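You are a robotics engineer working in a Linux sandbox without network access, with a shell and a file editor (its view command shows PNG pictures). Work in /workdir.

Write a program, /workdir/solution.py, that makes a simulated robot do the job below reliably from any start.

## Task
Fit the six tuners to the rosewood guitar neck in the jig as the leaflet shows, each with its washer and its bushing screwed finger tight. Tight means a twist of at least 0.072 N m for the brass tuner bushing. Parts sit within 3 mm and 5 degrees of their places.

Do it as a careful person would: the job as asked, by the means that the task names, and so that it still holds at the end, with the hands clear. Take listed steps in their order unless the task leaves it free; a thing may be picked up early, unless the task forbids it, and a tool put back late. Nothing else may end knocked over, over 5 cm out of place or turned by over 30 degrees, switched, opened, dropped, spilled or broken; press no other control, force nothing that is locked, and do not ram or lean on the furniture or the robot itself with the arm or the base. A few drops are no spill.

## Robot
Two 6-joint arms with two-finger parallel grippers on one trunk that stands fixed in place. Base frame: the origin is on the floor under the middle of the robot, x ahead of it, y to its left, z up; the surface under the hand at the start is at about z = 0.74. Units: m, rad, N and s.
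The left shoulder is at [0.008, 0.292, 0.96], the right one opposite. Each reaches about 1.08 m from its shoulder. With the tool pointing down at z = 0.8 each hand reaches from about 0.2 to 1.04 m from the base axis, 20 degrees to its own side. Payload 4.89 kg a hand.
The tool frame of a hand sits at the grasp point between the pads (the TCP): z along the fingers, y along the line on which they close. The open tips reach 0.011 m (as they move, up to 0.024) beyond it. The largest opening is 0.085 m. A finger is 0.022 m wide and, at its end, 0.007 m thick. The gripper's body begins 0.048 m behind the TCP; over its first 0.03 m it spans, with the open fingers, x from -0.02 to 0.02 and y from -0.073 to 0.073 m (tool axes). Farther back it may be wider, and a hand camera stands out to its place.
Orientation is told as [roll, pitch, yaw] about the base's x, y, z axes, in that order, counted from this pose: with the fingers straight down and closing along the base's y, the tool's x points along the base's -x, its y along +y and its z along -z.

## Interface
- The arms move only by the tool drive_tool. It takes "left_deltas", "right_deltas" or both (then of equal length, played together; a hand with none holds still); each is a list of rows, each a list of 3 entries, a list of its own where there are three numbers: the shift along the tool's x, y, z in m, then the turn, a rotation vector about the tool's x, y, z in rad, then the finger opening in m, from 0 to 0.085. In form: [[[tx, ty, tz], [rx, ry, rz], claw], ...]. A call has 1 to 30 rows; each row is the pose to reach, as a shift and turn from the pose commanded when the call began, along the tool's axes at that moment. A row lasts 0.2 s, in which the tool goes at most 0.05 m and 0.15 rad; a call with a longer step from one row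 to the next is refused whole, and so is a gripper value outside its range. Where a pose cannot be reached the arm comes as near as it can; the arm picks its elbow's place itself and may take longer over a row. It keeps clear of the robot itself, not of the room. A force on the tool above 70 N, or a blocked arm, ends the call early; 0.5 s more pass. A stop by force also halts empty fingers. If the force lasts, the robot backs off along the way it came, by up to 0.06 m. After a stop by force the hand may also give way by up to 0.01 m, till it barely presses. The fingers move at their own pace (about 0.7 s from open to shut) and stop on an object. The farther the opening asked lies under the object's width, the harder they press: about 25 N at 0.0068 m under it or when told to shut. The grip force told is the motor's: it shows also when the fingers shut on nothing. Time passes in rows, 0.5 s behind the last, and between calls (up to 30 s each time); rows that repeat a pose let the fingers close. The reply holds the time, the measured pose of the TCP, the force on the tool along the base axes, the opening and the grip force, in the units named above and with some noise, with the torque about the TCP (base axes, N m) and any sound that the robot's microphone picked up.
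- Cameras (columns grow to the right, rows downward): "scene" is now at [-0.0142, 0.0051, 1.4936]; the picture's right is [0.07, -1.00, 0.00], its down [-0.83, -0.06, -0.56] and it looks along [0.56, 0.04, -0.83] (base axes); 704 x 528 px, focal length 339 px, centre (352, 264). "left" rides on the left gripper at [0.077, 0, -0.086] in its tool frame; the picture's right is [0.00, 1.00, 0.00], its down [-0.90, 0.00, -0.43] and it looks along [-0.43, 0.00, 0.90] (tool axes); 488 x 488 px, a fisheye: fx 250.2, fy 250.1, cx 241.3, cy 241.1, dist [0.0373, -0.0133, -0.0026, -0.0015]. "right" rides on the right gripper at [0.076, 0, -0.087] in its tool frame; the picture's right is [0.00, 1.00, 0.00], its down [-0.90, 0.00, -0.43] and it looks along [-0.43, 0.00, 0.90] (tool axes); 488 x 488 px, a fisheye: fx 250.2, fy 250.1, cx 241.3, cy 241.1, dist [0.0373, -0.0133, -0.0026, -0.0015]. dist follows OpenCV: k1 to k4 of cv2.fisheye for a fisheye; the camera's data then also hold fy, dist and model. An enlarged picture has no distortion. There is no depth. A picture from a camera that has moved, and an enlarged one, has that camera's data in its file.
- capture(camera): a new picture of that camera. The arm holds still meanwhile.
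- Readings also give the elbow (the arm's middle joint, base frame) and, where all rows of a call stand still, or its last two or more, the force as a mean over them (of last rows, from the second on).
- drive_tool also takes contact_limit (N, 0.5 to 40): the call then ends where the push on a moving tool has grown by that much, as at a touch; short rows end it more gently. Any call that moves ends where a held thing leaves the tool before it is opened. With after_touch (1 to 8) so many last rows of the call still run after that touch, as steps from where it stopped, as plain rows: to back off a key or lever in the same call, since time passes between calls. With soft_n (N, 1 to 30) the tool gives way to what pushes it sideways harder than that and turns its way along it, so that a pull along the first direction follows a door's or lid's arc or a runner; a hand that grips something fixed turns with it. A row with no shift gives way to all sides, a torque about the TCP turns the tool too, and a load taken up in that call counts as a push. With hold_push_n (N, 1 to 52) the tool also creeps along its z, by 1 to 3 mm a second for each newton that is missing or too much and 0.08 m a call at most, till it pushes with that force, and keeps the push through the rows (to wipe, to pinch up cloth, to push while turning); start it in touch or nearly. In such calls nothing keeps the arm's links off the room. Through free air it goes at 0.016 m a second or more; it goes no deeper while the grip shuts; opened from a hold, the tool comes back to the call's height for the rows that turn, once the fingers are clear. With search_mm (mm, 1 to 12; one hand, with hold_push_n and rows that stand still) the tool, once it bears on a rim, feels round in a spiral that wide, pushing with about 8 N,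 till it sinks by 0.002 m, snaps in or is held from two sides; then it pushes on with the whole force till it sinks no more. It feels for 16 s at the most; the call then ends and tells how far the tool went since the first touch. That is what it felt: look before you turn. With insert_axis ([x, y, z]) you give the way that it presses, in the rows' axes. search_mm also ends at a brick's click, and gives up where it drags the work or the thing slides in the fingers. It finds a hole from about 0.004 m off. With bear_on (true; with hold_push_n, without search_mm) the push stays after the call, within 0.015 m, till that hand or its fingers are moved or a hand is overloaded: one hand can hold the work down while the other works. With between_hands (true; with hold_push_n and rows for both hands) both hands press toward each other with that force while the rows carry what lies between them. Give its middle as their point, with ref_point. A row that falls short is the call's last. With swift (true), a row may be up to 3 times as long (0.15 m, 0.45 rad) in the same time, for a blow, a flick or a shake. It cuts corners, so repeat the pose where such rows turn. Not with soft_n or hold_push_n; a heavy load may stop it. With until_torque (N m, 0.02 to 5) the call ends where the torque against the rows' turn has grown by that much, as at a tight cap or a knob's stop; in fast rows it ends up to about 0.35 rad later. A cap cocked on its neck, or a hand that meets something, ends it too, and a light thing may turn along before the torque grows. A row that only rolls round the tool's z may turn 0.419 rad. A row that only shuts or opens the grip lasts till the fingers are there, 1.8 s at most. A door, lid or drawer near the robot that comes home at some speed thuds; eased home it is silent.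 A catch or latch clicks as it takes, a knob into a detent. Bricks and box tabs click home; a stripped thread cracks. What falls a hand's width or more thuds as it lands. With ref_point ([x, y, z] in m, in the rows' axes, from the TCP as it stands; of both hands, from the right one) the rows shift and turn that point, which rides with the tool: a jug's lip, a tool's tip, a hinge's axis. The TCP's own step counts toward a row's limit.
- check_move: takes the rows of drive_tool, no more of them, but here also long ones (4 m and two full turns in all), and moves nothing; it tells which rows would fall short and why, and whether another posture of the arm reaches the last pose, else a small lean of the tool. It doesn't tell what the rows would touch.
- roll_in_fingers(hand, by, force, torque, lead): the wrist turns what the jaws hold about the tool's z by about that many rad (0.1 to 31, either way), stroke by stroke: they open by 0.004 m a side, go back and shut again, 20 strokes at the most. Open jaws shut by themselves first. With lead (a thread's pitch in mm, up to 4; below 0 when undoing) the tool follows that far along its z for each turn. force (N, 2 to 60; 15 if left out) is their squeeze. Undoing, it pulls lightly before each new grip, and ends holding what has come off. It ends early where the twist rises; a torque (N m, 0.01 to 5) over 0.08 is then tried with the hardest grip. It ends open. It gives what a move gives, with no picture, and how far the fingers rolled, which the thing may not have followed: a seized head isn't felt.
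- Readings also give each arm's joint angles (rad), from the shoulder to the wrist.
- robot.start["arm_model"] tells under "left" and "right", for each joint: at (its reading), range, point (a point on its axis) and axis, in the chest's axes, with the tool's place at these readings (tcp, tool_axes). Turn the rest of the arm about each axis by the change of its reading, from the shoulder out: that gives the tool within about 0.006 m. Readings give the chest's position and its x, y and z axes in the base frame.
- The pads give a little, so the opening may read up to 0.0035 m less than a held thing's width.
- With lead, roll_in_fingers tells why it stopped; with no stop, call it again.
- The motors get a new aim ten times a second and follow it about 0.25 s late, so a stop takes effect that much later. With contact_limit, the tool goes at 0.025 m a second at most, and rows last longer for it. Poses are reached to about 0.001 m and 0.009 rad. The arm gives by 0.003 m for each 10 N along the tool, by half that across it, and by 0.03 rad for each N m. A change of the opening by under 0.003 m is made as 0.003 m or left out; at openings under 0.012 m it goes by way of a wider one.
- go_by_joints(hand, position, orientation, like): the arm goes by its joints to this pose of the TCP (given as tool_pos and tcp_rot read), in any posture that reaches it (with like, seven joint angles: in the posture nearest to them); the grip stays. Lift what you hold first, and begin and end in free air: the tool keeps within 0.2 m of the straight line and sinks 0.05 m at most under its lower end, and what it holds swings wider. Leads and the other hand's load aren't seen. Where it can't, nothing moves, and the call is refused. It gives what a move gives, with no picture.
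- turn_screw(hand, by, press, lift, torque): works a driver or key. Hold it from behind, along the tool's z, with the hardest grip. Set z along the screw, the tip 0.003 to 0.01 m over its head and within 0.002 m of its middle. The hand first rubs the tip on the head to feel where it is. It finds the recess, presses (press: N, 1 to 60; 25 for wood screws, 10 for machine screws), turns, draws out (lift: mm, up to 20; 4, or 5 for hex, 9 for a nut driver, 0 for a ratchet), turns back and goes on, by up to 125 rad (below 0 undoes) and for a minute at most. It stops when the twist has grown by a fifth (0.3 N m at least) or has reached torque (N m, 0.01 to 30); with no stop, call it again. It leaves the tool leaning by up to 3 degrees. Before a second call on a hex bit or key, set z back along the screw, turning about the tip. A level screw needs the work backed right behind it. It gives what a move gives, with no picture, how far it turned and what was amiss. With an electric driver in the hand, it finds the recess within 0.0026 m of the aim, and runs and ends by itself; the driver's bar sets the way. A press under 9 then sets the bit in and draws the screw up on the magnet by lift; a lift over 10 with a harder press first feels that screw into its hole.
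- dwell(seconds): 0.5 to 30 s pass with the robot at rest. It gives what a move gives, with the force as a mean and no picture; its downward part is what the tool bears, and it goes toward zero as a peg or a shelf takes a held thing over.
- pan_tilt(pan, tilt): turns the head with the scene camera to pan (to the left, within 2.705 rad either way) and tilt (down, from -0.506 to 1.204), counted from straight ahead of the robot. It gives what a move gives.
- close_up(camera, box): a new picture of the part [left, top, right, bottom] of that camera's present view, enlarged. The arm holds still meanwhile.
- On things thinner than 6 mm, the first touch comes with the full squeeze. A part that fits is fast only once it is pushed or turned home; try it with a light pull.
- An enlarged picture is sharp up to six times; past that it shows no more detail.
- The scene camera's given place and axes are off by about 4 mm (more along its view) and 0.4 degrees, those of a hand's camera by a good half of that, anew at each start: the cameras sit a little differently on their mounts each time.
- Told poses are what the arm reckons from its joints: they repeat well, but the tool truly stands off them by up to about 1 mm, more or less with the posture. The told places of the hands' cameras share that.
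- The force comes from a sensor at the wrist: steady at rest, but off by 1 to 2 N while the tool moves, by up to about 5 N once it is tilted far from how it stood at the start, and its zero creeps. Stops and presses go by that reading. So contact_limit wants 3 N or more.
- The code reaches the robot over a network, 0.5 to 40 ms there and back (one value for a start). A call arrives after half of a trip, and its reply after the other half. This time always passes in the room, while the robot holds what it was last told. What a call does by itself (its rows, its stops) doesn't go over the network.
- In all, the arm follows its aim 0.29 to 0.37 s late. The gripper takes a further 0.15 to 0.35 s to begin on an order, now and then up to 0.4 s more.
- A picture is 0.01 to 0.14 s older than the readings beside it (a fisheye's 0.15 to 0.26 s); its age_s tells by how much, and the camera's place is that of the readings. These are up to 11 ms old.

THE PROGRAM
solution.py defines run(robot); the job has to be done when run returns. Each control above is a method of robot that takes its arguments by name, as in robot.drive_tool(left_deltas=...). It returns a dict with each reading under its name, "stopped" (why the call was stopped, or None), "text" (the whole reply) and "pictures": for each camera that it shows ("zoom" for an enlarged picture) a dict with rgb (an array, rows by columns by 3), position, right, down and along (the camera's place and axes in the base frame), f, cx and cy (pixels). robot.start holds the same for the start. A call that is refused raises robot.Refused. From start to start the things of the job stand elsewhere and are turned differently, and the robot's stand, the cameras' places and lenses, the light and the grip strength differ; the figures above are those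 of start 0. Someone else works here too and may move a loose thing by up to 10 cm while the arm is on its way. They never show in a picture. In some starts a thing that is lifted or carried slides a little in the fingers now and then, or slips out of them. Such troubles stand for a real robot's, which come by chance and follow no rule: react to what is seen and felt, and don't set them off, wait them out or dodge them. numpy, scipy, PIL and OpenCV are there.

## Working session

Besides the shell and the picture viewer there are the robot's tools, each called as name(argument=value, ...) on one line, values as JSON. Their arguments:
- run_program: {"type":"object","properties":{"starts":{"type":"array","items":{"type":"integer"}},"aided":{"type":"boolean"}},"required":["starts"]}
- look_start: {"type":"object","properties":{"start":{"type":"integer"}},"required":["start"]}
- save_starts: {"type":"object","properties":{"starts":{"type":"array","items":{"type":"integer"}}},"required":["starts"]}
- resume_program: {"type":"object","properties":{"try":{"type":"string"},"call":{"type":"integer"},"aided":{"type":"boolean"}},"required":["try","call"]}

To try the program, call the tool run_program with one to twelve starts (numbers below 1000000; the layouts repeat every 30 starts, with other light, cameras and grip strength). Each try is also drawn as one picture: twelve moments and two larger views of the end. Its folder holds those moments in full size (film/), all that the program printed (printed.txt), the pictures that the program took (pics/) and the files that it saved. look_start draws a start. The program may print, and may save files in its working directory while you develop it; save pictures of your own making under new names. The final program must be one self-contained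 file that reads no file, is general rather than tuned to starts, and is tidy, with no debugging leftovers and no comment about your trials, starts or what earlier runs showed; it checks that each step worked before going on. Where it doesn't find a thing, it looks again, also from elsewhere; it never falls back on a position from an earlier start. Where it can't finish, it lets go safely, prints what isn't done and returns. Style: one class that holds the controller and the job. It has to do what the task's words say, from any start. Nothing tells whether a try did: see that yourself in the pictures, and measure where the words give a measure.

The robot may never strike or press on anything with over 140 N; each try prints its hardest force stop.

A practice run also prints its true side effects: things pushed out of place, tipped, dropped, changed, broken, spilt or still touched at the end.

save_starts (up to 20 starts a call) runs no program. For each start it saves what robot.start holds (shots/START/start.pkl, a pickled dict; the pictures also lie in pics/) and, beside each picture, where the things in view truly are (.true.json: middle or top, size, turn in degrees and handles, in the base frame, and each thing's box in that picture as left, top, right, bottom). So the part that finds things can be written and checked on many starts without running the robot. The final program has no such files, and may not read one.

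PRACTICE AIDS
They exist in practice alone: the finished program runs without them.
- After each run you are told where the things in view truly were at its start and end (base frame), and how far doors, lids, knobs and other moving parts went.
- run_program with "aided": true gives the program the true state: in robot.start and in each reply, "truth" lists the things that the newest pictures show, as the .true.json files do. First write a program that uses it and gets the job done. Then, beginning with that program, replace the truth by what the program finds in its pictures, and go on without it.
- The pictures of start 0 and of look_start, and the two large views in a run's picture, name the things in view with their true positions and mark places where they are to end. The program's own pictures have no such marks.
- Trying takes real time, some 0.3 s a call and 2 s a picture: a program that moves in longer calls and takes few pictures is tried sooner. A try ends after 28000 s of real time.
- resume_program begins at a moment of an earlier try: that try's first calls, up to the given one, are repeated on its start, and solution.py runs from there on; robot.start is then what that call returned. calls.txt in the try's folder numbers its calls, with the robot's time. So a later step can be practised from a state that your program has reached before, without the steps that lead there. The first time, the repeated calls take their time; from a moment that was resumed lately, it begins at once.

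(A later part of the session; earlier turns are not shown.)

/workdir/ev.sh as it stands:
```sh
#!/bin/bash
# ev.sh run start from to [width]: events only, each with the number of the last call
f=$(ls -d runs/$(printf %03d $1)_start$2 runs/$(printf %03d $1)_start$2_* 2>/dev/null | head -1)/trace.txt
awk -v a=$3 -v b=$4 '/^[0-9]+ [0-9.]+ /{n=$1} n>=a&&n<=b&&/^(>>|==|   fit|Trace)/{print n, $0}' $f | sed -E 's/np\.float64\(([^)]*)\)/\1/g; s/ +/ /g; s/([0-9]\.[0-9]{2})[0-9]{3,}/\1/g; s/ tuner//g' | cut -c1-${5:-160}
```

run_program(starts=[5,6,7,9,11,12,14,15,16,18,19,22], aided=true)

```text
start 5: the program ran to its end; ended at 1387 s after 1147 calls; force stops 0; side effects: none; picture: runs/032_start5/film.png
truly, at the start (base frame, m): rosewood guitar neck middle [0.514, -0.021, 0.783], turned -90.0 degrees; bass side tuner middle [0.374, 0.404, 0.768], turned 157.0 degrees; tuner washer middle [0.294, 0.0, 0.758], turned -90.0 degrees; bass side tuner middle [0.28, 0.318, 0.768], turned 173.0 degrees; tuner washer middle [0.294, -0.044, 0.758], turned -90.0 degrees; bass side tuner middle [0.33, 0.453, 0.768], turned 178.0 degrees; tuner washer middle [0.294, -0.088, 0.758], turned -90.0 degrees; treble side tuner middle [0.391, 0.352, 0.768], turned 103.0 degrees; tuner washer middle [0.294, -0.132, 0.758], turned -90.0 degrees; treble side tuner middle [0.457, 0.332, 0.768], turned 148.0 degrees; tuner washer middle [0.294, -0.176, 0.758], turned -90.0 degrees; treble side tuner middle [0.509, 0.409, 0.768], turned 97.0 degrees; tuner washer middle [0.294, -0.22, 0.758], turned -90.0 degrees; brass tuner bushing middle [0.232, 0.092, 0.755], turned 38.0 degrees; brass tuner bushing middle [0.262, 0.247, 0.755], turned -54.0 degrees; brass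 tuner bushing middle [0.29, 0.08, 0.755], turned 99.0 degrees
truly, at the end (base frame, m): rosewood guitar neck middle [0.388, -0.021, 0.792], turned -90.0 degrees; bass side tuner middle [0.351, 0.157, 0.792], turned -90.0 degrees; tuner washer middle [0.363, 0.205, 0.799], turned -34.0 degrees; bass side tuner middle [0.351, 0.246, 0.792], turned -90.0 degrees; tuner washer middle [0.363, 0.161, 0.799], turned -43.0 degrees; bass side tuner middle [0.351, 0.201, 0.792], turned -90.0 degrees; tuner washer middle [0.364, 0.25, 0.799], turned -30.0 degrees; treble side tuner middle [0.424, 0.157, 0.792], turned -93.0 degrees; tuner washer middle [0.411, 0.161, 0.799], turned -38.0 degrees; treble side tuner middle [0.424, 0.246, 0.792], turned -90.0 degrees; tuner washer middle [0.41, 0.205, 0.799], turned -31.0 degrees; treble side tuner middle [0.424, 0.202, 0.792], turned -90.0 degrees; tuner washer middle [0.411, 0.248, 0.799], turned -26.0 degrees; brass tuner bushing middle [0.364, 0.249, 0.806], turned 84.0 degrees; brass tuner bushing middle [0.411, 0.161, 0.798], turned 43.0 degrees; brass tuner bushing middle [0.363, 0.205, 0.801], turned 86.0 degrees
trouble [116] fit_tuner (1,) the bass tuner has moved
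All six tuners are fitted, each with its washer and its bushing tight.

start 6: the program ran to its end; ended at 1449 s after 1176 calls; force stops 0; side effects: none; picture: runs/032_start6/film.png
truly, at the start (base frame, m): rosewood guitar neck middle [0.714, -0.021, 0.783], turned -90.0 degrees; bass side tuner middle [0.571, 0.381, 0.768], turned -41.0 degrees; tuner washer middle [0.494, 0.0, 0.758], turned -90.0 degrees; bass side tuner middle [0.693, 0.343, 0.768], turned -41.0 degrees; tuner washer middle [0.494, -0.044, 0.758], turned -90.0 degrees; bass side tuner middle [0.453, 0.41, 0.768], turned 135.0 degrees; tuner washer middle [0.494, -0.088, 0.758], turned -90.0 degrees; treble side tuner middle [0.634, 0.437, 0.768], turned -90.0 degrees; tuner washer middle [0.494, -0.132, 0.758], turned -90.0 degrees; treble side tuner middle [0.457, 0.316, 0.768], turned -38.0 degrees; tuner washer middle [0.494, -0.176, 0.758], turned -90.0 degrees; treble side tuner middle [0.705, 0.445, 0.768], turned -72.0 degrees; tuner washer middle [0.494, -0.22, 0.758], turned -90.0 degrees; brass tuner bushing middle [0.459, 0.265, 0.755], turned 178.0 degrees; brass tuner bushing middle [0.429, -0.007, 0.755], turned -12.0 degrees; brass tuner bushing middle [0.427, 0.047, 0.755], turned 73.0 degrees
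truly, at the end (base frame, m): rosewood guitar neck middle [0.587, -0.021, 0.792], turned -90.0 degrees; bass side tuner middle [0.551, 0.158, 0.792], turned -90.0 degrees; tuner washer middle [0.563, 0.162, 0.799], turned -25.0 degrees; bass side tuner middle [0.551, 0.246, 0.792], turned -90.0 degrees; tuner washer middle [0.563, 0.206, 0.799], turned -22.0 degrees; bass side tuner middle [0.551, 0.202, 0.792], turned -90.0 degrees; tuner washer middle [0.611, 0.161, 0.799], turned -27.0 degrees; treble side tuner middle [0.624, 0.202, 0.792], turned -90.0 degrees; tuner washer middle [0.612, 0.205, 0.799], turned -20.0 degrees; treble side tuner middle [0.624, 0.246, 0.792], turned -90.0 degrees; tuner washer middle [0.563, 0.25, 0.799], turned -19.0 degrees; treble side tuner middle [0.623, 0.157, 0.792], turned -93.0 degrees; tuner washer middle [0.61, 0.25, 0.799], turned -17.0 degrees; brass tuner bushing middle [0.611, 0.205, 0.801], turned 93.0 degrees; brass tuner bushing middle [0.563, 0.162, 0.801], turned 90.0 degrees; brass tuner bushing middle [0.563, 0.206, 0.801], turned 90.0 degrees
trouble [83] fit_tuner (0,) the left arm was stopped on its way
trouble [603] fit_bushing (0,) the left arm was stopped on its way
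All six tuners are fitted, each with its washer and its bushing tight.

start 7: the program ran to its end; ended at 1535 s after 1232 calls; force stops 0; side effects: none; picture: runs/032_start7/film.png
truly, at the start (base frame, m): rosewood guitar neck middle [0.614, -0.021, 0.783], turned -90.0 degrees; bass side tuner middle [0.363, 0.391, 0.768], turned -161.0 degrees; tuner washer middle [0.394, 0.0, 0.758], turned -90.0 degrees; bass side tuner middle [0.351, 0.304, 0.768], turned -40.0 degrees; tuner washer middle [0.394, -0.044, 0.758], turned -90.0 degrees; bass side tuner middle [0.485, 0.376, 0.768], turned 9.0 degrees; tuner washer middle [0.394, -0.088, 0.758], turned -90.0 degrees; treble side tuner middle [0.434, 0.347, 0.768], turned 45.0 degrees; tuner washer middle [0.394, -0.132, 0.758], turned -90.0 degrees; treble side tuner middle [0.6, 0.327, 0.768], turned -33.0 degrees; tuner washer middle [0.394, -0.176, 0.758], turned -90.0 degrees; treble side tuner middle [0.445, 0.439, 0.768], turned 50.0 degrees; tuner washer middle [0.394, -0.22, 0.758], turned -90.0 degrees; brass tuner bushing middle [0.335, 0.168, 0.755], turned 107.0 degrees; brass tuner bushing middle [0.387, 0.226, 0.755], turned -16.0 degrees; brass tuner bushing middle [0.336, 0.05, 0.755], turned 119.0 degrees
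truly, at the end (base frame, m): rosewood guitar neck middle [0.488, -0.021, 0.792], turned -90.0 degrees; bass side tuner middle [0.451, 0.158, 0.792], turned -91.0 degrees; tuner washer middle [0.511, 0.206, 0.799], turned -26.0 degrees; bass side tuner middle [0.451, 0.202, 0.792], turned -91.0 degrees; tuner washer middle [0.463, 0.207, 0.799], turned -27.0 degrees; bass side tuner middle [0.451, 0.246, 0.792], turned -90.0 degrees; tuner washer middle [0.463, 0.162, 0.799], turned -32.0 degrees; treble side tuner middle [0.524, 0.157, 0.792], turned -93.0 degrees; tuner washer middle [0.511, 0.162, 0.799], turned -35.0 degrees; treble side tuner middle [0.524, 0.246, 0.792], turned -90.0 degrees; tuner washer middle [0.462, 0.251, 0.799], turned -23.0 degrees; treble side tuner middle [0.524, 0.202, 0.792], turned -90.0 degrees; tuner washer middle [0.511, 0.251, 0.799], turned -21.0 degrees; brass tuner bushing middle [0.511, 0.161, 0.798], turned 122.0 degrees; brass tuner bushing middle [0.463, 0.25, 0.807], turned 94.0 degrees; brass tuner bushing middle [0.463, 0.206, 0.807], turned -150.0 degrees
trouble [191] fit_tuner (3,) the left arm was stopped on its way
trouble [712] fit_bushing (1,) the left arm was stopped on its way
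trouble [1134] fit_bushing (5,) the left arm was stopped on its way
All six tuners are fitted, each with its washer and its bushing tight.

start 9: the program ran to its end; ended at 634 s after 781 calls; force stops 0; side effects: none; picture: runs/032_start9/film.png
truly, at the start (base frame, m): rosewood guitar neck middle [0.514, -0.071, 0.783], turned -90.0 degrees; bass side tuner middle [0.525, 0.289, 0.768], turned -26.0 degrees; tuner washer middle [0.294, -0.05, 0.758], turned -90.0 degrees; bass side tuner middle [0.48, 0.354, 0.768], turned -74.0 degrees; tuner washer middle [0.294, -0.094, 0.758], turned -90.0 degrees; bass side tuner middle [0.346, 0.387, 0.768], turned 27.0 degrees; tuner washer middle [0.294, -0.138, 0.758], turned -90.0 degrees; treble side tuner middle [0.417, 0.333, 0.768], turned 88.0 degrees; tuner washer middle [0.294, -0.182, 0.758], turned -90.0 degrees; treble side tuner middle [0.251, 0.287, 0.768], turned 107.0 degrees; tuner washer middle [0.294, -0.226, 0.758], turned -90.0 degrees; treble side tuner middle [0.274, 0.232, 0.768], turned -71.0 degrees; tuner washer middle [0.294, -0.27, 0.758], turned -90.0 degrees; brass tuner bushing middle [0.258, 0.068, 0.755], turned -58.0 degrees; brass tuner bushing middle [0.231, 0.145, 0.755], turned 42.0 degrees; brass tuner bushing middle [0.247, 0.021, 0.755], turned -81.0 degrees
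truly, at the end (base frame, m): rosewood guitar neck middle [0.514, -0.071, 0.783], turned -90.0 degrees; bass side tuner middle [0.35, 0.151, 0.792], turned -90.0 degrees; tuner washer middle [0.294, -0.05, 0.758], turned -90.0 degrees; bass side tuner middle [0.484, 0.4, 0.76], turned 94.0 degrees; tuner washer middle [0.294, -0.094, 0.758], turned -90.0 degrees; bass side tuner middle [0.35, 0.107, 0.792], turned -89.0 degrees; tuner washer middle [0.294, -0.138, 0.758], turned -90.0 degrees; treble side tuner middle [0.417, 0.333, 0.768], turned 88.0 degrees; tuner washer middle [0.294, -0.182, 0.758], turned -90.0 degrees; treble side tuner middle [0.251, 0.287, 0.768], turned 107.0 degrees; tuner washer middle [0.294, -0.226, 0.758], turned -90.0 degrees; treble side tuner middle [0.274, 0.232, 0.768], turned -71.0 degrees; tuner washer middle [0.294, -0.27, 0.758], turned -90.0 degrees; brass tuner bushing middle [0.258, 0.068, 0.755], turned -58.0 degrees; brass tuner bushing middle [0.231, 0.145, 0.755], turned 43.0 degrees; brass tuner bushing middle [0.247, 0.021, 0.755], turned -82.0 degrees
trouble [205] fit_tuner (2,) the left arm was stopped on its way
trouble [331] fit_tuner (2,) no loose bass tuner is to be seen
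trouble [443] fit_tuner (2,) no loose bass tuner is to be seen
trouble [555] fit_tuner (2,) no loose bass tuner is to be seen
trouble [667] fit_tuner (2,) no loose bass tuner is to be seen
trouble [779] fit_tuner (2,) no loose bass tuner is to be seen
Stopped because no loose bass tuner is to be seen. Not done: tuner 3, tuner 4, tuner 5, tuner 6, lowering the neck, checking the neck, washer 1, washer 2, washer 3, washer 4, washer 5, washer 6, bushing 1, bushing 2, bushing 3, bushing 4, bushing 5, bushing 6.

start 11: the program ran to its end; ended at 1464 s after 1263 calls; force stops 0; side effects: none; picture: runs/032_start11/film.png
truly, at the start (base frame, m): rosewood guitar neck middle [0.514, -0.021, 0.783], turned -90.0 degrees; bass side tuner middle [0.319, 0.436, 0.768], turned -90.0 degrees; tuner washer middle [0.294, 0.0, 0.758], turned -90.0 degrees; bass side tuner middle [0.243, 0.276, 0.768], turned -17.0 degrees; tuner washer middle [0.294, -0.044, 0.758], turned -90.0 degrees; bass side tuner middle [0.417, 0.448, 0.768], turned 111.0 degrees; tuner washer middle [0.294, -0.088, 0.758], turned -90.0 degrees; treble side tuner middle [0.51, 0.337, 0.768], turned -61.0 degrees; tuner washer middle [0.294, -0.132, 0.758], turned -90.0 degrees; treble side tuner middle [0.247, 0.448, 0.768], turned 31.0 degrees; tuner washer middle [0.294, -0.176, 0.758], turned -90.0 degrees; treble side tuner middle [0.412, 0.352, 0.768], turned -70.0 degrees; tuner washer middle [0.294, -0.22, 0.758], turned -90.0 degrees; brass tuner bushing middle [0.301, 0.255, 0.755], turned -168.0 degrees; brass tuner bushing middle [0.237, 0.11, 0.755], turned 152.0 degrees; brass tuner bushing middle [0.268, 0.144, 0.755], turned -96.0 degrees
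truly, at the end (base frame, m): rosewood guitar neck middle [0.387, -0.021, 0.792], turned -90.0 degrees; bass side tuner middle [0.351, 0.246, 0.792], turned -90.0 degrees; tuner washer middle [0.363, 0.249, 0.799], turned -27.0 degrees; bass side tuner middle [0.351, 0.202, 0.792], turned -90.0 degrees; tuner washer middle [0.363, 0.161, 0.799], turned -46.0 degrees; bass side tuner middle [0.351, 0.158, 0.792], turned -90.0 degrees; tuner washer middle [0.363, 0.205, 0.799], turned -36.0 degrees; treble side tuner middle [0.424, 0.246, 0.792], turned -90.0 degrees; tuner washer middle [0.411, 0.161, 0.799], turned -39.0 degrees; treble side tuner middle [0.423, 0.157, 0.792], turned -93.0 degrees; tuner washer middle [0.412, 0.205, 0.799], turned -33.0 degrees; treble side tuner middle [0.424, 0.202, 0.792], turned -90.0 degrees; tuner washer middle [0.412, 0.249, 0.799], turned -25.0 degrees; brass tuner bushing middle [0.363, 0.249, 0.801], turned 95.0 degrees; brass tuner bushing middle [0.411, 0.161, 0.798], turned 73.0 degrees; brass tuner bushing middle [0.363, 0.205, 0.801], turned 89.0 degrees
trouble [326] fit_tuner (4,) the left arm was stopped on its way
trouble [1147] fit_bushing (5,) the right arm was stopped on its way
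All six tuners are fitted, each with its washer and its bushing tight.

start 12: the program ran to its end; ended at 1583 s after 1422 calls; force stops 0; side effects: none; picture: runs/032_start12/film.png
truly, at the start (base frame, m): rosewood guitar neck middle [0.614, -0.021, 0.783], turned -90.0 degrees; bass side tuner middle [0.43, 0.329, 0.768], turned -128.0 degrees; tuner washer middle [0.394, 0.0, 0.758], turned -90.0 degrees; bass side tuner middle [0.624, 0.414, 0.768], turned -158.0 degrees; tuner washer middle [0.394, -0.044, 0.758], turned -90.0 degrees; bass side tuner middle [0.464, 0.396, 0.768], turned -79.0 degrees; tuner washer middle [0.394, -0.088, 0.758], turned -90.0 degrees; treble side tuner middle [0.406, 0.394, 0.768], turned -1.0 degrees; tuner washer middle [0.394, -0.132, 0.758], turned -90.0 degrees; treble side tuner middle [0.366, 0.311, 0.768], turned -87.0 degrees; tuner washer middle [0.394, -0.176, 0.758], turned -90.0 degrees; treble side tuner middle [0.357, 0.385, 0.768], turned -96.0 degrees; tuner washer middle [0.394, -0.22, 0.758], turned -90.0 degrees; brass tuner bushing middle [0.412, 0.279, 0.755], turned 124.0 degrees; brass tuner bushing middle [0.365, 0.002, 0.755], turned -164.0 degrees; brass tuner bushing middle [0.388, 0.121, 0.755], turned 59.0 degrees
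truly, at the end (base frame, m): rosewood guitar neck middle [0.487, -0.021, 0.792], turned -90.0 degrees; bass side tuner middle [0.45, 0.158, 0.792], turned -90.0 degrees; tuner washer middle [0.511, 0.161, 0.799], turned -33.0 degrees; bass side tuner middle [0.451, 0.246, 0.792], turned -89.0 degrees; tuner washer middle [0.463, 0.161, 0.799], turned -30.0 degrees; bass side tuner middle [0.451, 0.202, 0.792], turned -90.0 degrees; tuner washer middle [0.463, 0.205, 0.799], turned -31.0 degrees; treble side tuner middle [0.524, 0.246, 0.792], turned -90.0 degrees; tuner washer middle [0.511, 0.206, 0.799], turned -27.0 degrees; treble side tuner middle [0.524, 0.202, 0.792], turned -90.0 degrees; tuner washer middle [0.463, 0.25, 0.799], turned -21.0 degrees; treble side tuner middle [0.523, 0.157, 0.792], turned -93.0 degrees; tuner washer middle [0.511, 0.251, 0.799], turned -22.0 degrees; brass tuner bushing middle [0.511, 0.205, 0.801], turned 92.0 degrees; brass tuner bushing middle [0.463, 0.161, 0.801], turned 92.0 degrees; brass tuner bushing middle [0.463, 0.205, 0.801], turned 88.0 degrees
trouble [112] fit_tuner (1,) the bass tuner has moved
trouble [1151] fit_bushing (5,) no loose bushing is to be seen
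trouble [1204] fit_bushing (5,) no loose bushing is to be seen
trouble [1258] fit_bushing (5,) no loose bushing is to be seen
trouble [1312] fit_bushing (5,) no loose bushing is to be seen
trouble [1366] fit_bushing (5,) no loose bushing is to be seen
trouble [1420] fit_bushing (5,) no loose bushing is to be seen
Stopped because no loose bushing is to be seen. Not done: bushing 6.

start 14: the program ran to its end; ended at 1898 s after 1687 calls; force stops 0; side effects: none; picture: runs/032_start14/film.png
truly, at the start (base frame, m): rosewood guitar neck middle [0.514, -0.021, 0.783], turned -90.0 degrees; bass side tuner middle [0.498, 0.348, 0.768], turned 60.0 degrees; tuner washer middle [0.294, 0.0, 0.758], turned -90.0 degrees; bass side tuner middle [0.31, 0.332, 0.768], turned -167.0 degrees; tuner washer middle [0.294, -0.044, 0.758], turned -90.0 degrees; bass side tuner middle [0.247, 0.287, 0.768], turned 23.0 degrees; tuner washer middle [0.294, -0.088, 0.758], turned -90.0 degrees; treble side tuner middle [0.383, 0.446, 0.768], turned 57.0 degrees; tuner washer middle [0.294, -0.132, 0.758], turned -90.0 degrees; treble side tuner middle [0.367, 0.338, 0.768], turned 28.0 degrees; tuner washer middle [0.294, -0.176, 0.758], turned -90.0 degrees; treble side tuner middle [0.522, 0.433, 0.768], turned 133.0 degrees; tuner washer middle [0.294, -0.22, 0.758], turned -90.0 degrees; brass tuner bushing middle [0.261, 0.082, 0.755], turned -106.0 degrees; brass tuner bushing middle [0.235, 0.03, 0.755], turned -93.0 degrees; brass tuner bushing middle [0.272, 0.141, 0.755], turned -145.0 degrees
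truly, at the end (base frame, m): rosewood guitar neck middle [0.387, -0.021, 0.792], turned -90.0 degrees; bass side tuner middle [0.35, 0.246, 0.792], turned -90.0 degrees; tuner washer middle [0.411, 0.205, 0.799], turned -30.0 degrees; bass side tuner middle [0.35, 0.158, 0.792], turned -90.0 degrees; tuner washer middle [0.363, 0.207, 0.799], turned -36.0 degrees; bass side tuner middle [0.35, 0.202, 0.792], turned -90.0 degrees; tuner washer middle [0.362, 0.163, 0.799], turned -42.0 degrees; treble side tuner middle [0.423, 0.201, 0.792], turned -90.0 degrees; tuner washer middle [0.411, 0.161, 0.799], turned -37.0 degrees; treble side tuner middle [0.423, 0.246, 0.792], turned -89.0 degrees; tuner washer middle [0.362, 0.249, 0.799], turned -30.0 degrees; treble side tuner middle [0.423, 0.157, 0.792], turned -92.0 degrees; tuner washer middle [0.41, 0.249, 0.799], turned -27.0 degrees; brass tuner bushing middle [0.411, 0.205, 0.801], turned -32.0 degrees; brass tuner bushing middle [0.362, 0.162, 0.807], turned 100.0 degrees; brass tuner bushing middle [0.411, 0.161, 0.798], turned -71.0 degrees
trouble [792] fit_bushing (1,) the left arm was stopped on its way
trouble [859] fit_bushing (1,) the left arm was stopped on its way
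trouble [1320] fit_bushing (5,) the right arm was stopped on its way
trouble [1379] fit_bushing (5,) no loose bushing is to be seen
trouble [1438] fit_bushing (5,) no loose bushing is to be seen
trouble [1498] fit_bushing (5,) no loose bushing is to be seen
trouble [1602] fit_bushing (5,) the left arm was stopped on its way
All six tuners are fitted, each with its washer and its bushing tight.

start 15: the program ran to its end; ended at 1636 s after 1351 calls; force stops 0; side effects: none; picture: runs/032_start15/film.png
truly, at the start (base frame, m): rosewood guitar neck middle [0.564, -0.071, 0.783], turned -90.0 degrees; bass side tuner middle [0.338, 0.393, 0.768], turned 4.0 degrees; tuner washer middle [0.344, -0.05, 0.758], turned -90.0 degrees; bass side tuner middle [0.4, 0.395, 0.768], turned 47.0 degrees; tuner washer middle [0.344, -0.094, 0.758], turned -90.0 degrees; bass side tuner middle [0.312, 0.347, 0.768], turned 90.0 degrees; tuner washer middle [0.344, -0.138, 0.758], turned -90.0 degrees; treble side tuner middle [0.481, 0.287, 0.768], turned 27.0 degrees; tuner washer middle [0.344, -0.182, 0.758], turned -90.0 degrees; treble side tuner middle [0.402, 0.275, 0.768], turned -78.0 degrees; tuner washer middle [0.344, -0.226, 0.758], turned -90.0 degrees; treble side tuner middle [0.573, 0.303, 0.768], turned -42.0 degrees; tuner washer middle [0.344, -0.27, 0.758], turned -90.0 degrees; brass tuner bushing middle [0.274, 0.022, 0.755], turned -136.0 degrees; brass tuner bushing middle [0.309, 0.026, 0.755], turned 13.0 degrees; brass tuner bushing middle [0.274, -0.116, 0.755], turned 134.0 degrees
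truly, at the end (base frame, m): rosewood guitar neck middle [0.437, -0.071, 0.792], turned -90.0 degrees; bass side tuner middle [0.401, 0.151, 0.792], turned -90.0 degrees; tuner washer middle [0.413, 0.199, 0.799], turned -34.0 degrees; bass side tuner middle [0.401, 0.108, 0.792], turned -90.0 degrees; tuner washer middle [0.413, 0.155, 0.799], turned -41.0 degrees; bass side tuner middle [0.401, 0.195, 0.792], turned -90.0 degrees; tuner washer middle [0.413, 0.111, 0.799], turned -45.0 degrees; treble side tuner middle [0.474, 0.151, 0.792], turned -90.0 degrees; tuner washer middle [0.46, 0.156, 0.799], turned -34.0 degrees; treble side tuner middle [0.473, 0.107, 0.792], turned -93.0 degrees; tuner washer middle [0.461, 0.111, 0.799], turned -40.0 degrees; treble side tuner middle [0.474, 0.195, 0.792], turned -90.0 degrees; tuner washer middle [0.46, 0.2, 0.799], turned -29.0 degrees; brass tuner bushing middle [0.461, 0.111, 0.798], turned -63.0 degrees; brass tuner bushing middle [0.413, 0.199, 0.801], turned 89.0 degrees; brass tuner bushing middle [0.413, 0.155, 0.801], turned -31.0 degrees
trouble [124] fit_tuner (1,) the left arm was stopped on its way
trouble [313] fit_tuner (4,) the left arm was stopped on its way
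trouble [853] fit_bushing (1,) the bushing does not stand on its post
All six tuners are fitted, each with its washer and its bushing tight.

start 16: the program ran to its end; ended at 1663 s after 1309 calls; force stops 0; side effects: none; picture: runs/032_start16/film.png
truly, at the start (base frame, m): rosewood guitar neck middle [0.514, -0.021, 0.783], turned -90.0 degrees; bass side tuner middle [0.35, 0.445, 0.768], turned -78.0 degrees; tuner washer middle [0.294, 0.0, 0.758], turned -90.0 degrees; bass side tuner middle [0.339, 0.344, 0.768], turned 98.0 degrees; tuner washer middle [0.294, -0.044, 0.758], turned -90.0 degrees; bass side tuner middle [0.262, 0.414, 0.768], turned -36.0 degrees; tuner washer middle [0.294, -0.088, 0.758], turned -90.0 degrees; treble side tuner middle [0.504, 0.438, 0.768], turned 63.0 degrees; tuner washer middle [0.294, -0.132, 0.758], turned -90.0 degrees; treble side tuner middle [0.476, 0.336, 0.768], turned 107.0 degrees; tuner washer middle [0.294, -0.176, 0.758], turned -90.0 degrees; treble side tuner middle [0.251, 0.34, 0.768], turned 84.0 degrees; tuner washer middle [0.294, -0.22, 0.758], turned -90.0 degrees; brass tuner bushing middle [0.226, 0.155, 0.755], turned 9.0 degrees; brass tuner bushing middle [0.266, -0.078, 0.755], turned 24.0 degrees; brass tuner bushing middle [0.248, 0.041, 0.755], turned -10.0 degrees
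truly, at the end (base frame, m): rosewood guitar neck middle [0.388, -0.021, 0.792], turned -90.0 degrees; bass side tuner middle [0.351, 0.158, 0.792], turned -90.0 degrees; tuner washer middle [0.363, 0.205, 0.799], turned -33.0 degrees; bass side tuner middle [0.35, 0.202, 0.792], turned -90.0 degrees; tuner washer middle [0.363, 0.161, 0.799], turned -45.0 degrees; bass side tuner middle [0.35, 0.246, 0.792], turned -90.0 degrees; tuner washer middle [0.363, 0.25, 0.799], turned -27.0 degrees; treble side tuner middle [0.424, 0.245, 0.792], turned -90.0 degrees; tuner washer middle [0.412, 0.206, 0.799], turned -32.0 degrees; treble side tuner middle [0.423, 0.202, 0.792], turned -90.0 degrees; tuner washer middle [0.411, 0.161, 0.799], turned -58.0 degrees; treble side tuner middle [0.424, 0.157, 0.792], turned -93.0 degrees; tuner washer middle [0.411, 0.249, 0.799], turned -26.0 degrees; brass tuner bushing middle [0.411, 0.161, 0.798], turned 130.0 degrees; brass tuner bushing middle [0.363, 0.249, 0.807], turned 120.0 degrees; brass tuner bushing middle [0.411, 0.249, 0.806], turned -31.0 degrees
trouble [117] fit_tuner (1,) the bass tuner has moved
trouble [782] fit_bushing (1,) the left arm was stopped on its way
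All six tuners are fitted, each with its washer and its bushing tight.

start 18: the program ran to its end; ended at 1714 s after 1496 calls; force stops 0; side effects: none; picture: runs/032_start18/film.png
truly, at the start (base frame, m): rosewood guitar neck middle [0.514, -0.021, 0.783], turned -90.0 degrees; bass side tuner middle [0.274, 0.291, 0.768], turned 34.0 degrees; tuner washer middle [0.294, 0.0, 0.758], turned -90.0 degrees; bass side tuner middle [0.251, 0.444, 0.768], turned -146.0 degrees; tuner washer middle [0.294, -0.044, 0.758], turned -90.0 degrees; bass side tuner middle [0.501, 0.399, 0.768], turned -127.0 degrees; tuner washer middle [0.294, -0.088, 0.758], turned -90.0 degrees; treble side tuner middle [0.429, 0.384, 0.768], turned 26.0 degrees; tuner washer middle [0.294, -0.132, 0.758], turned -90.0 degrees; treble side tuner middle [0.258, 0.36, 0.768], turned 13.0 degrees; tuner washer middle [0.294, -0.176, 0.758], turned -90.0 degrees; treble side tuner middle [0.383, 0.352, 0.768], turned 173.0 degrees; tuner washer middle [0.294, -0.22, 0.758], turned -90.0 degrees; brass tuner bushing middle [0.265, 0.143, 0.755], turned -143.0 degrees; brass tuner bushing middle [0.259, 0.218, 0.755], turned -162.0 degrees; brass tuner bushing middle [0.214, 0.129, 0.747], turned 170.0 degrees
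truly, at the end (base frame, m): rosewood guitar neck middle [0.388, -0.021, 0.792], turned -90.0 degrees; bass side tuner middle [0.351, 0.202, 0.792], turned -90.0 degrees; tuner washer middle [0.363, 0.161, 0.799], turned -45.0 degrees; bass side tuner middle [0.351, 0.158, 0.792], turned -90.0 degrees; tuner washer middle [0.363, 0.206, 0.799], turned -37.0 degrees; bass side tuner middle [0.351, 0.246, 0.792], turned -90.0 degrees; tuner washer middle [0.363, 0.249, 0.799], turned -30.0 degrees; treble side tuner middle [0.423, 0.157, 0.792], turned -93.0 degrees; tuner washer middle [0.411, 0.205, 0.799], turned -31.0 degrees; treble side tuner middle [0.424, 0.246, 0.792], turned -90.0 degrees; tuner washer middle [0.411, 0.161, 0.799], turned -39.0 degrees; treble side tuner middle [0.424, 0.202, 0.792], turned -90.0 degrees; tuner washer middle [0.41, 0.249, 0.799], turned -26.0 degrees; brass tuner bushing middle [0.364, 0.205, 0.806], turned 93.0 degrees; brass tuner bushing middle [0.363, 0.249, 0.801], turned 86.0 degrees; brass tuner bushing middle [0.214, 0.129, 0.747], turned 170.0 degrees
trouble [938] fit_bushing (3,) something is in the way of the upended bushing
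trouble [1225] fit_bushing (5,) no loose bushing is to be seen
trouble [1278] fit_bushing (5,) no loose bushing is to be seen
trouble [1332] fit_bushing (5,) no loose bushing is to be seen
trouble [1386] fit_bushing (5,) no loose bushing is to be seen
trouble [1440] fit_bushing (5,) no loose bushing is to be seen
trouble [1494] fit_bushing (5,) no loose bushing is to be seen
Stopped because no loose bushing is to be seen. Not done: bushing 6.

start 19: the program ran to its end; ended at 1590 s after 1278 calls; force stops 0; side effects: none; picture: runs/032_start19/film.png
truly, at the start (base frame, m): rosewood guitar neck middle [0.514, -0.121, 0.783], turned -90.0 degrees; bass side tuner middle [0.272, 0.35, 0.768], turned 101.0 degrees; tuner washer middle [0.294, -0.1, 0.758], turned -90.0 degrees; bass side tuner middle [0.293, 0.283, 0.768], turned 26.0 degrees; tuner washer middle [0.294, -0.144, 0.758], turned -90.0 degrees; bass side tuner middle [0.387, 0.226, 0.768], turned -7.0 degrees; tuner washer middle [0.294, -0.188, 0.758], turned -90.0 degrees; treble side tuner middle [0.446, 0.278, 0.768], turned -85.0 degrees; tuner washer middle [0.294, -0.232, 0.758], turned -90.0 degrees; treble side tuner middle [0.375, 0.292, 0.768], turned -21.0 degrees; tuner washer middle [0.294, -0.276, 0.758], turned -90.0 degrees; treble side tuner middle [0.545, 0.217, 0.768], turned 87.0 degrees; tuner washer middle [0.294, -0.32, 0.758], turned -90.0 degrees; brass tuner bushing middle [0.262, -0.214, 0.755], turned 128.0 degrees; brass tuner bushing middle [0.258, -0.063, 0.755], turned 65.0 degrees; brass tuner bushing middle [0.221, -0.064, 0.755], turned 160.0 degrees
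truly, at the end (base frame, m): rosewood guitar neck middle [0.388, -0.121, 0.792], turned -90.0 degrees; bass side tuner middle [0.351, 0.145, 0.792], turned -89.0 degrees; tuner washer middle [0.41, 0.15, 0.799], turned -37.0 degrees; bass side tuner middle [0.351, 0.102, 0.792], turned -90.0 degrees; tuner washer middle [0.363, 0.061, 0.799], turned -51.0 degrees; bass side tuner middle [0.351, 0.058, 0.792], turned -90.0 degrees; tuner washer middle [0.411, 0.105, 0.799], turned -41.0 degrees; treble side tuner middle [0.424, 0.101, 0.792], turned -89.0 degrees; tuner washer middle [0.411, 0.061, 0.799], turned -40.0 degrees; treble side tuner middle [0.424, 0.057, 0.792], turned -93.0 degrees; tuner washer middle [0.363, 0.149, 0.799], turned -42.0 degrees; treble side tuner middle [0.424, 0.146, 0.792], turned -90.0 degrees; tuner washer middle [0.363, 0.105, 0.799], turned -45.0 degrees; brass tuner bushing middle [0.363, 0.061, 0.801], turned 90.0 degrees; brass tuner bushing middle [0.363, 0.105, 0.801], turned 86.0 degrees; brass tuner bushing middle [0.411, 0.061, 0.798], turned 111.0 degrees
trouble [818] fit_bushing (2,) the fingers do not hold the part
All six tuners are fitted, each with its washer and its bushing tight.

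start 22: the program ran to its end; ended at 733 s after 915 calls; force stops 0; side effects: none; picture: runs/032_start22/film.png
truly, at the start (base frame, m): rosewood guitar neck middle [0.514, -0.071, 0.783], turned -90.0 degrees; bass side tuner middle [0.416, 0.292, 0.768], turned -23.0 degrees; tuner washer middle [0.294, -0.05, 0.758], turned -90.0 degrees; bass side tuner middle [0.249, 0.339, 0.768], turned -113.0 degrees; tuner washer middle [0.294, -0.094, 0.758], turned -90.0 degrees; bass side tuner middle [0.479, 0.303, 0.768], turned -107.0 degrees; tuner washer middle [0.294, -0.138, 0.758], turned -90.0 degrees; treble side tuner middle [0.539, 0.29, 0.768], turned 0.0 degrees; tuner washer middle [0.294, -0.182, 0.758], turned -90.0 degrees; treble side tuner middle [0.258, 0.393, 0.768], turned -50.0 degrees; tuner washer middle [0.294, -0.226, 0.758], turned -90.0 degrees; treble side tuner middle [0.395, 0.361, 0.768], turned 12.0 degrees; tuner washer middle [0.294, -0.27, 0.758], turned -90.0 degrees; brass tuner bushing middle [0.257, -0.006, 0.755], turned 79.0 degrees; brass tuner bushing middle [0.278, 0.084, 0.755], turned -9.0 degrees; brass tuner bushing middle [0.235, -0.164, 0.755], turned 68.0 degrees
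truly, at the end (base frame, m): rosewood guitar neck middle [0.514, -0.071, 0.783], turned -90.0 degrees; bass side tuner middle [0.35, 0.108, 0.792], turned -91.0 degrees; tuner washer middle [0.294, -0.05, 0.758], turned -90.0 degrees; bass side tuner middle [0.284, 0.371, 0.76], turned 90.0 degrees; tuner washer middle [0.294, -0.094, 0.758], turned -90.0 degrees; bass side tuner middle [0.351, 0.151, 0.792], turned -90.0 degrees; tuner washer middle [0.294, -0.138, 0.758], turned -90.0 degrees; treble side tuner middle [0.539, 0.29, 0.768], turned 0.0 degrees; tuner washer middle [0.294, -0.182, 0.758], turned -90.0 degrees; treble side tuner middle [0.258, 0.393, 0.768], turned -50.0 degrees; tuner washer middle [0.294, -0.226, 0.758], turned -90.0 degrees; treble side tuner middle [0.395, 0.361, 0.768], turned 12.0 degrees; tuner washer middle [0.294, -0.27, 0.758], turned -90.0 degrees; brass tuner bushing middle [0.257, -0.006, 0.755], turned 81.0 degrees; brass tuner bushing middle [0.278, 0.084, 0.755], turned -9.0 degrees; brass tuner bushing middle [0.235, -0.164, 0.755], turned 68.0 degrees
trouble [86] fit_tuner (0,) the left arm was stopped on its way
trouble [323] fit_tuner (2,) no loose bass tuner is to be seen
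trouble [441] fit_tuner (2,) no loose bass tuner is to be seen
trouble [559] fit_tuner (2,) no loose bass tuner is to be seen
trouble [677] fit_tuner (2,) no loose bass tuner is to be seen
trouble [795] fit_tuner (2,) no loose bass tuner is to be seen
trouble [913] fit_tuner (2,) no loose bass tuner is to be seen
Stopped because no loose bass tuner is to be seen. Not done: tuner 3, tuner 4, tuner 5, tuner 6, lowering the neck, checking the neck, washer 1, washer 2, washer 3, washer 4, washer 5, washer 6, bushing 1, bushing 2, bushing 3, bushing 4, bushing 5, bushing 6.
```

```bash
cd /workdir; for s in 5 6 7 9 11 12 14 15 16 18 19 22; do echo "--- $s"; grep -B1 'TROUBLE' runs/032_start$s/trace.txt | grep -v '^--' | grep -v 'no loose' | grep drive_tool | sed -E 's/ drive_tool//; s/ +/ /g; s/ M\[[^]]*\]//' | cut -c1-230; done; cat dm.py
```

```text
--- 5
--- 6
83 88.0 l [561.7 158.3 859.2 2. 2. 5. ] w0.0 g21.7 F[0.1, 0.3, 0.2] | stopped in row 7 (left hand): the held thing left the tool; the commanded pose is now the measured one
603 646.7 l [ 436.2 -207.3 803.9 -501. -2. 4. ] w0.0 g23.4 F[0.0, -0.6, -1.3] | stopped in row 4 (left hand): the held thing left the tool; the commanded pose is now the measured one
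--- 7
191 217.3 l [ 453.1 431.5 818.3 2445. -7. 0. ] w0.0 g36.0 F[-0.2, 0.3, 0.1] | stopped in row 5 (left hand): the held thing left the tool; the commanded pose is now the measured one
712 784.3 l [ 357.2 131.3 858.9 -147. -3. -3. ] w0.0 g36.4 F[-0.3, 0.1, 0.8] | stopped in row 7 (left hand): the held thing left the tool; the commanded pose is now the measured one
1134 1422.6 l [391.6 81.2 859. 466. -2. 0. ] w0.0 g35.8 F[0.1, -0.1, 0.3] | stopped in row 15 (left hand): the held thing left the tool; the commanded pose is now the measured one
--- 9
205 207.3 l [490. 358.5 818.9 269. 2. 2. ] w0.0 g28.2 F[-0.1, 0.0, -0.5] | stopped in row 5 (left hand): the held thing left the tool; the commanded pose is now the measured one
--- 11
326 342.3 l [401.5 349.5 819.3 349. -2. 0. ] w0.0 g15.9 F[1.0, 0.3, -0.9] | stopped in row 5 (left hand): the held thing left the tool; the commanded pose is now the measured one
1147 1333.3 r [ 698.2 -439.4 1079.2 -3. 4. 3. ] w68.8 g0.0 F[-0.2, 0.4, -0.6] | the right forearm leant on something, up to 19 N stops so far: 1 stopped in row 11 (right hand): the arm was blocked; the commanded pose is now the me
--- 12
--- 14
792 837.2 l [ 380.1 326.2 862.6 -862. -429. 0. ] w0.0 g18.2 F[-0.5, 0.4, -0.1] | stopped in row 8 (left hand): the held thing left the tool; the commanded pose is now the measured one
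859 910.5 l [ 407.1 317.5 863.7 -871. -422. 0. ] w0.0 g19.0 F[-0.8, 0.4, 0.0] | stopped in row 8 (left hand): the held thing left the tool; the commanded pose is now the measured one
1320 1521.5 r [ 695.5 -440.1 1079.3 2. 10. 0. ] w68.9 g0.0 F[0.9, -1.7, 0.7] | the right forearm leant on something, up to 26 N stops so far: 1 stopped in row 11 (right hand): the arm was blocked; the commanded pose is now the mea
1602 1804.1 l [ 382.6 369.3 803.7 -1463. -787. 0. ] w0.0 g17.4 F[-2.2, -1.5, 0.5] | stops so far: 1 stopped in row 4 (left hand): the held thing left the tool; the commanded pose is now the measured one
--- 15
124 135.3 l [ 310.5 334.8 858.9 -1470. 349. 0. ] w0.0 g18.6 F[0.7, 0.2, 0.5] | stopped in row 1 (left hand): the held thing left the tool; the commanded pose is now the measured one
313 338.7 l [ 485.3 277. 819. 2033. 2. -2. ] w0.0 g17.5 F[0.9, 1.2, -0.1] | stopped in row 5 (left hand): the held thing left the tool; the commanded pose is now the measured one
--- 16
782 903.0 l [ 381.3 319.9 863. -771. -381. 0. ] w0.0 g18.5 F[-0.8, 0.1, -0.6] | stopped in row 9 (left hand): the held thing left the tool; the commanded pose is now the measured one
--- 18
938 1009.1 {'contact_limit': 3.0} l [209.1 128.3 771.3 120. -3. -2. ] w18.9 g0.0 F[-0.8, 0.7, 1.1] | stopped in row 11 (left hand): TOUCH
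--- 19
818 930.0 l [212.6 -64.5 774.5 92. 2. 2. ] w8.0 g21.7 F[-0.5, 0.6, 0.0] | 
--- 22
86 86.9 l [ 269. 333.8 858.6 -396. 349. 2. ] w0.0 g27.7 F[1.3, -1.9, -0.6] | stopped in row 1 (left hand): the held thing left the tool; the commanded pose is now the measured one
"""dm.py run start cols scale calls... : montage of debug fits/views"""
from dv import *
run,s,cols,sc=int(sys.argv[1]),sys.argv[2],int(sys.argv[3]),float(sys.argv[4]); ims=[]
d=sorted(glob.glob(f'runs/{run:03d}_start{s}/dbg')+glob.glob(f'runs/{run:03d}_start{s}_*/dbg'))[0]
for c in sys.argv[5:]:
    if c.endswith('v'): got=[rd(f'{d}/{int(c[:-1]):04d}.view').rgb]
    else:
        fs=sorted(glob.glob(f'{d}/{int(c):04d}_*.jpg'),key=lambda f:int(f.split('_')[-1][:-4]))
        if fs: im=cv2.imread(fs[-1])[...,::-1]; got=[im[:,k:k+488] for k in range(0,im.shape[1],488)]
        else: got=[rd(f'{d}/{int(c):04d}.view').rgb]
    for g in got:
        g=cv2.resize(np.ascontiguousarray(g),None,fx=sc,fy=sc,interpolation=cv2.INTER_AREA); cv2.putText(g,c,(4,14),0,.5,(255,255,0),1); ims.append(g)
save('v/a.png',tile(ims,cols))
```

```bash
cd /workdir; ./ev.sh 32 18 1160 1230 260; ./ev.sh 32 12 1090 1155 260
```

```text
1162 >> sunk 9.51 [0. 0. 0.]
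1175 fit 1175_220 [ 0.68 0.1 2.96 4.85 -0.29 -316.34 -0.22 -0.04] [0.52 0.52]
1175 fit 1175_221 [ 0.68 -0.41 2.4 10.79 -7.32 19.28 -0. 0.8 ] [0.86 1. ]
1175 fit 1175_222 [ 0.72 -0.43 -1.64 16.34 -2.97 -498.21 -0.04 0.84] [0.85 1. ]
1175 fit 1175_223 [ 0.65 -0.39 -1.55 10.7 -7.45 18.64 0. 0.75] [0.86 1. ]
1175 fit 1175_224 [ 0.34 0.19 -4.4 11.48 -7.68 -381.21 -0.06 -0.34] [0.55 0.56]
1175 fit 1175_225 [ 0.63 -0.36 -5.49 10.52 -7.79 17.04 0.01 0.71] [0.86 1. ]
1175 >> head [ 0.6768 -0.4115 6.3997] 31.10 0.85
1175 == checkpoint 1175 ('fit_bushing', (5,))
1183 >> close []
1190 >> seen [('bass', [0.378, 0.337, 0.749], 0.6)]
1194 >> seen [('bass', [0.378, 0.337, 0.749], 0.6)]
1200 >> seen [('bass', [0.378, 0.337, 0.749], 0.6)]
1206 >> seen [('bass', [0.378, 0.337, 0.749], 0.6)]
1210 >> seen [('bass', [0.378, 0.337, 0.749], 0.6)]
1214 >> seen [('bass', [0.378, 0.337, 0.749], 0.6)]
1220 >> seen [('bass', [0.378, 0.337, 0.749], 0.6)]
1225 >> seen [('bass', [0.378, 0.337, 0.749], 0.6)]
1225 >> TROUBLE no loose bushing is to be seen
1225 == checkpoint 1225 ('fit_bushing', (5,))
1092 >> sunk 10.55 [0. 0. 0.]
1105 fit 1105_208 [ 0.31 0.22 3.02 6.88 -4.09 -327.56 -0.25 -0.11] [0.64 0.56]
1105 fit 1105_209 [ 0.34 0.01 2.94 9.29 -13.65 38.58 -0.08 0.21] [0.87 1. ]
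1105 fit 1105_210 [ 0.17 0.16 -0.78 4.91 -7.91 -294.45 -0.16 -0.17] [0.57 0.55]
1105 fit 1105_211 [ 0.29 0.06 -0.96 9.72 -13.67 38.99 -0.09 0.11] [0.87 1. ]
1105 fit 1105_212 [ 0.26 0.12 -4.85 12.09 -8.65 -479.55 -0.11 -0. ] [0.87 1. ]
1105 fit 1105_213 [ 0.25 0.1 -4.87 9.85 -13.69 38.93 -0.09 0.03] [0.87 1. ]
1105 >> head [0.3393 0.0132 6.9398] 32.20 0.86
1105 == checkpoint 1105 ('fit_bushing', (5,))
1111 >> close []
1118 >> seen [('treble', [0.436, 0.155, 0.778], 0.62)]
1122 >> seen [('treble', [0.436, 0.155, 0.778], 0.62)]
1128 >> seen [('treble', [0.436, 0.155, 0.778], 0.62)]
1134 >> seen [('treble', [0.436, 0.155, 0.778], 0.62)]
1138 >> seen [('treble', [0.436, 0.155, 0.778], 0.62)]
1142 >> seen [('treble', [0.436, 0.155, 0.778], 0.62)]
1146 >> seen [('treble', [0.436, 0.155, 0.778], 0.62)]
1151 >> seen [('treble', [0.436, 0.155, 0.778], 0.62)]
1151 >> TROUBLE no loose bushing is to be seen
1151 == checkpoint 1151 ('fit_bushing', (5,))
```

```bash
cd /workdir; cat dv.py; python3 dm.py 32 12 5 0.62 1111v 1118v 1122v 1128v 1134v 1138v 1142v 1146v 1151v; cp v/a.png v/b.png; python3 dm.py 32 18 5 0.62 1183v 1190v 1194v 1200v 1206v 1210v 1214v 1220v 1225v; grep -h 'seen' runs/032_start12/trace.txt | grep bush | cut -c1-400 | head -5
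```

```text
import pickle,glob,json,sys,os
for _f in sorted(glob.glob('/workdir/src/[0-4]*.py')): exec(open(_f).read())
np.set_printoptions(precision=4,suppress=True,linewidth=170)
def load(run,s='*'): return pickle.load(open(glob.glob(f'runs/{run:03d}_start{s}/log.pkl')[0],'rb'))
def save(fn,im): cv2.imwrite(fn,np.ascontiguousarray(im[...,::-1]))
def draw(view,parts,hiding=[],k=1,im=None,col=(255,0,255)):
    if im is None: im=cv2.resize(view.rgb,None,fx=k,fy=k,interpolation=cv2.INTER_CUBIC)
    a,b,s,n=outline(view,parts,hiding,3); uv=project(view,np.vstack(parts)); P=uv[a]+(uv[b]-uv[a])*s[:,None]
    for p in (P+.5)*k-.5:
        x,y=int(round(p[0])),int(round(p[1]))
        if 0<=x<im.shape[1] and 0<=y<im.shape[0]: im[y:y+(k>1)+1,x:x+(k>1)+1]=col
    return im
def tile(ims,cols):
    h=max(i.shape[0] for i in ims); w=max(i.shape[1] for i in ims); out=np.zeros((h*((len(ims)+cols-1)//cols),w*cols,3),np.uint8)
    for k,i in enumerate(ims):
        if i.ndim==2: i=np.repeat((np.clip(i,0,1)*255).astype(np.uint8)[...,None],3,2)
        out[k//cols*h:k//cols*h+i.shape[0],k%cols*w:k%cols*w+i.shape[1]]=i
    return out
import zlib
def rd(fn): return pickle.loads(zlib.decompress(open(glob.glob(fn)[0],'rb').read()))
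def view(run,s,call): return rd(f'runs/{run:03d}_start{s}*/dbg/{call:04d}.view')
def truth(s):
    th={}
    for f in glob.glob(f'shots/{s%30}/pics/*.true.json'):
        for t in json.load(open(f))['things']: th[(t['name'],tuple(t['centre']))]=t
    return list(th.values())
def true_tuners(s):
    out=[]
    for t in truth(s):
        if 'side tuner' in t['name']:
            bass='bass' in t['name']; A=turn(np.radians(t['yaw']+(90 if bass else 270)))
            out.append(make_thing(BASS if bass else TREBLE,np.r_[t['centre'][:2],.749]-A@[-.0107,-.0014 if bass else .0014,0],A))
    return out
def matcol(v):
    red,blue,rgb=colours(v,1.2); g=(red<-.1)&(blue<0.1)&(rgb[...,1]>40)
    return np.array([np.median(red[g]),np.median(blue[g])]) if g.mean()>.05 else None
_G={}
def wb(run,s,call):
    if (run,s) not in _G: _G[run,s]=white_balance(rd(sorted(glob.glob(f'runs/{run:03d}_start{s}/dbg/*.view'))[0]))
    v=rd(f'runs/{run:03d}_start{s}/dbg/{call:04d}.view'); v.rgb=np.minimum(v.rgb*_G[run,s],255).astype(np.uint8); return v
def calls(run,s): return [int(os.path.basename(f)[:4]) for f in sorted(glob.glob(f'runs/{run:03d}_start{s}/dbg/*.view'))]
def label(g,t,sc=1):
    if g.ndim==2: g=np.repeat((np.clip(g,0,1)*255).astype(np.uint8)[...,None],3,2)
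    g=cv2.resize(np.ascontiguousarray(g),None,fx=sc,fy=sc,interpolation=cv2.INTER_AREA); cv2.putText(g,str(t),(4,14),0,.5,(255,255,0),1); return g
>> seen [('bushing', [0.37, 0.003, 0.749], 0.74), ('treble tuner', [0.436, 0.155, 0.778], 0.62)]
>> seen [('bushing', [0.386, 0.117, 0.749], 0.69), ('bushing', [0.342, 0.138, 0.749], 0.63), ('treble tuner', [0.436, 0.155, 0.778], 0.62)]
>> seen [('bushing', [0.35, -0.306, 0.749], 0.67), ('treble tuner', [0.436, 0.155, 0.778], 0.62)]
>> seen [('bushing', [0.414, 0.276, 0.749], 0.56), ('bushing', [0.407, 0.287, 0.749], 0.36), ('treble tuner', [0.436, 0.155, 0.778], 0.62)]
>> TROUBLE no loose bushing is to be seen
```

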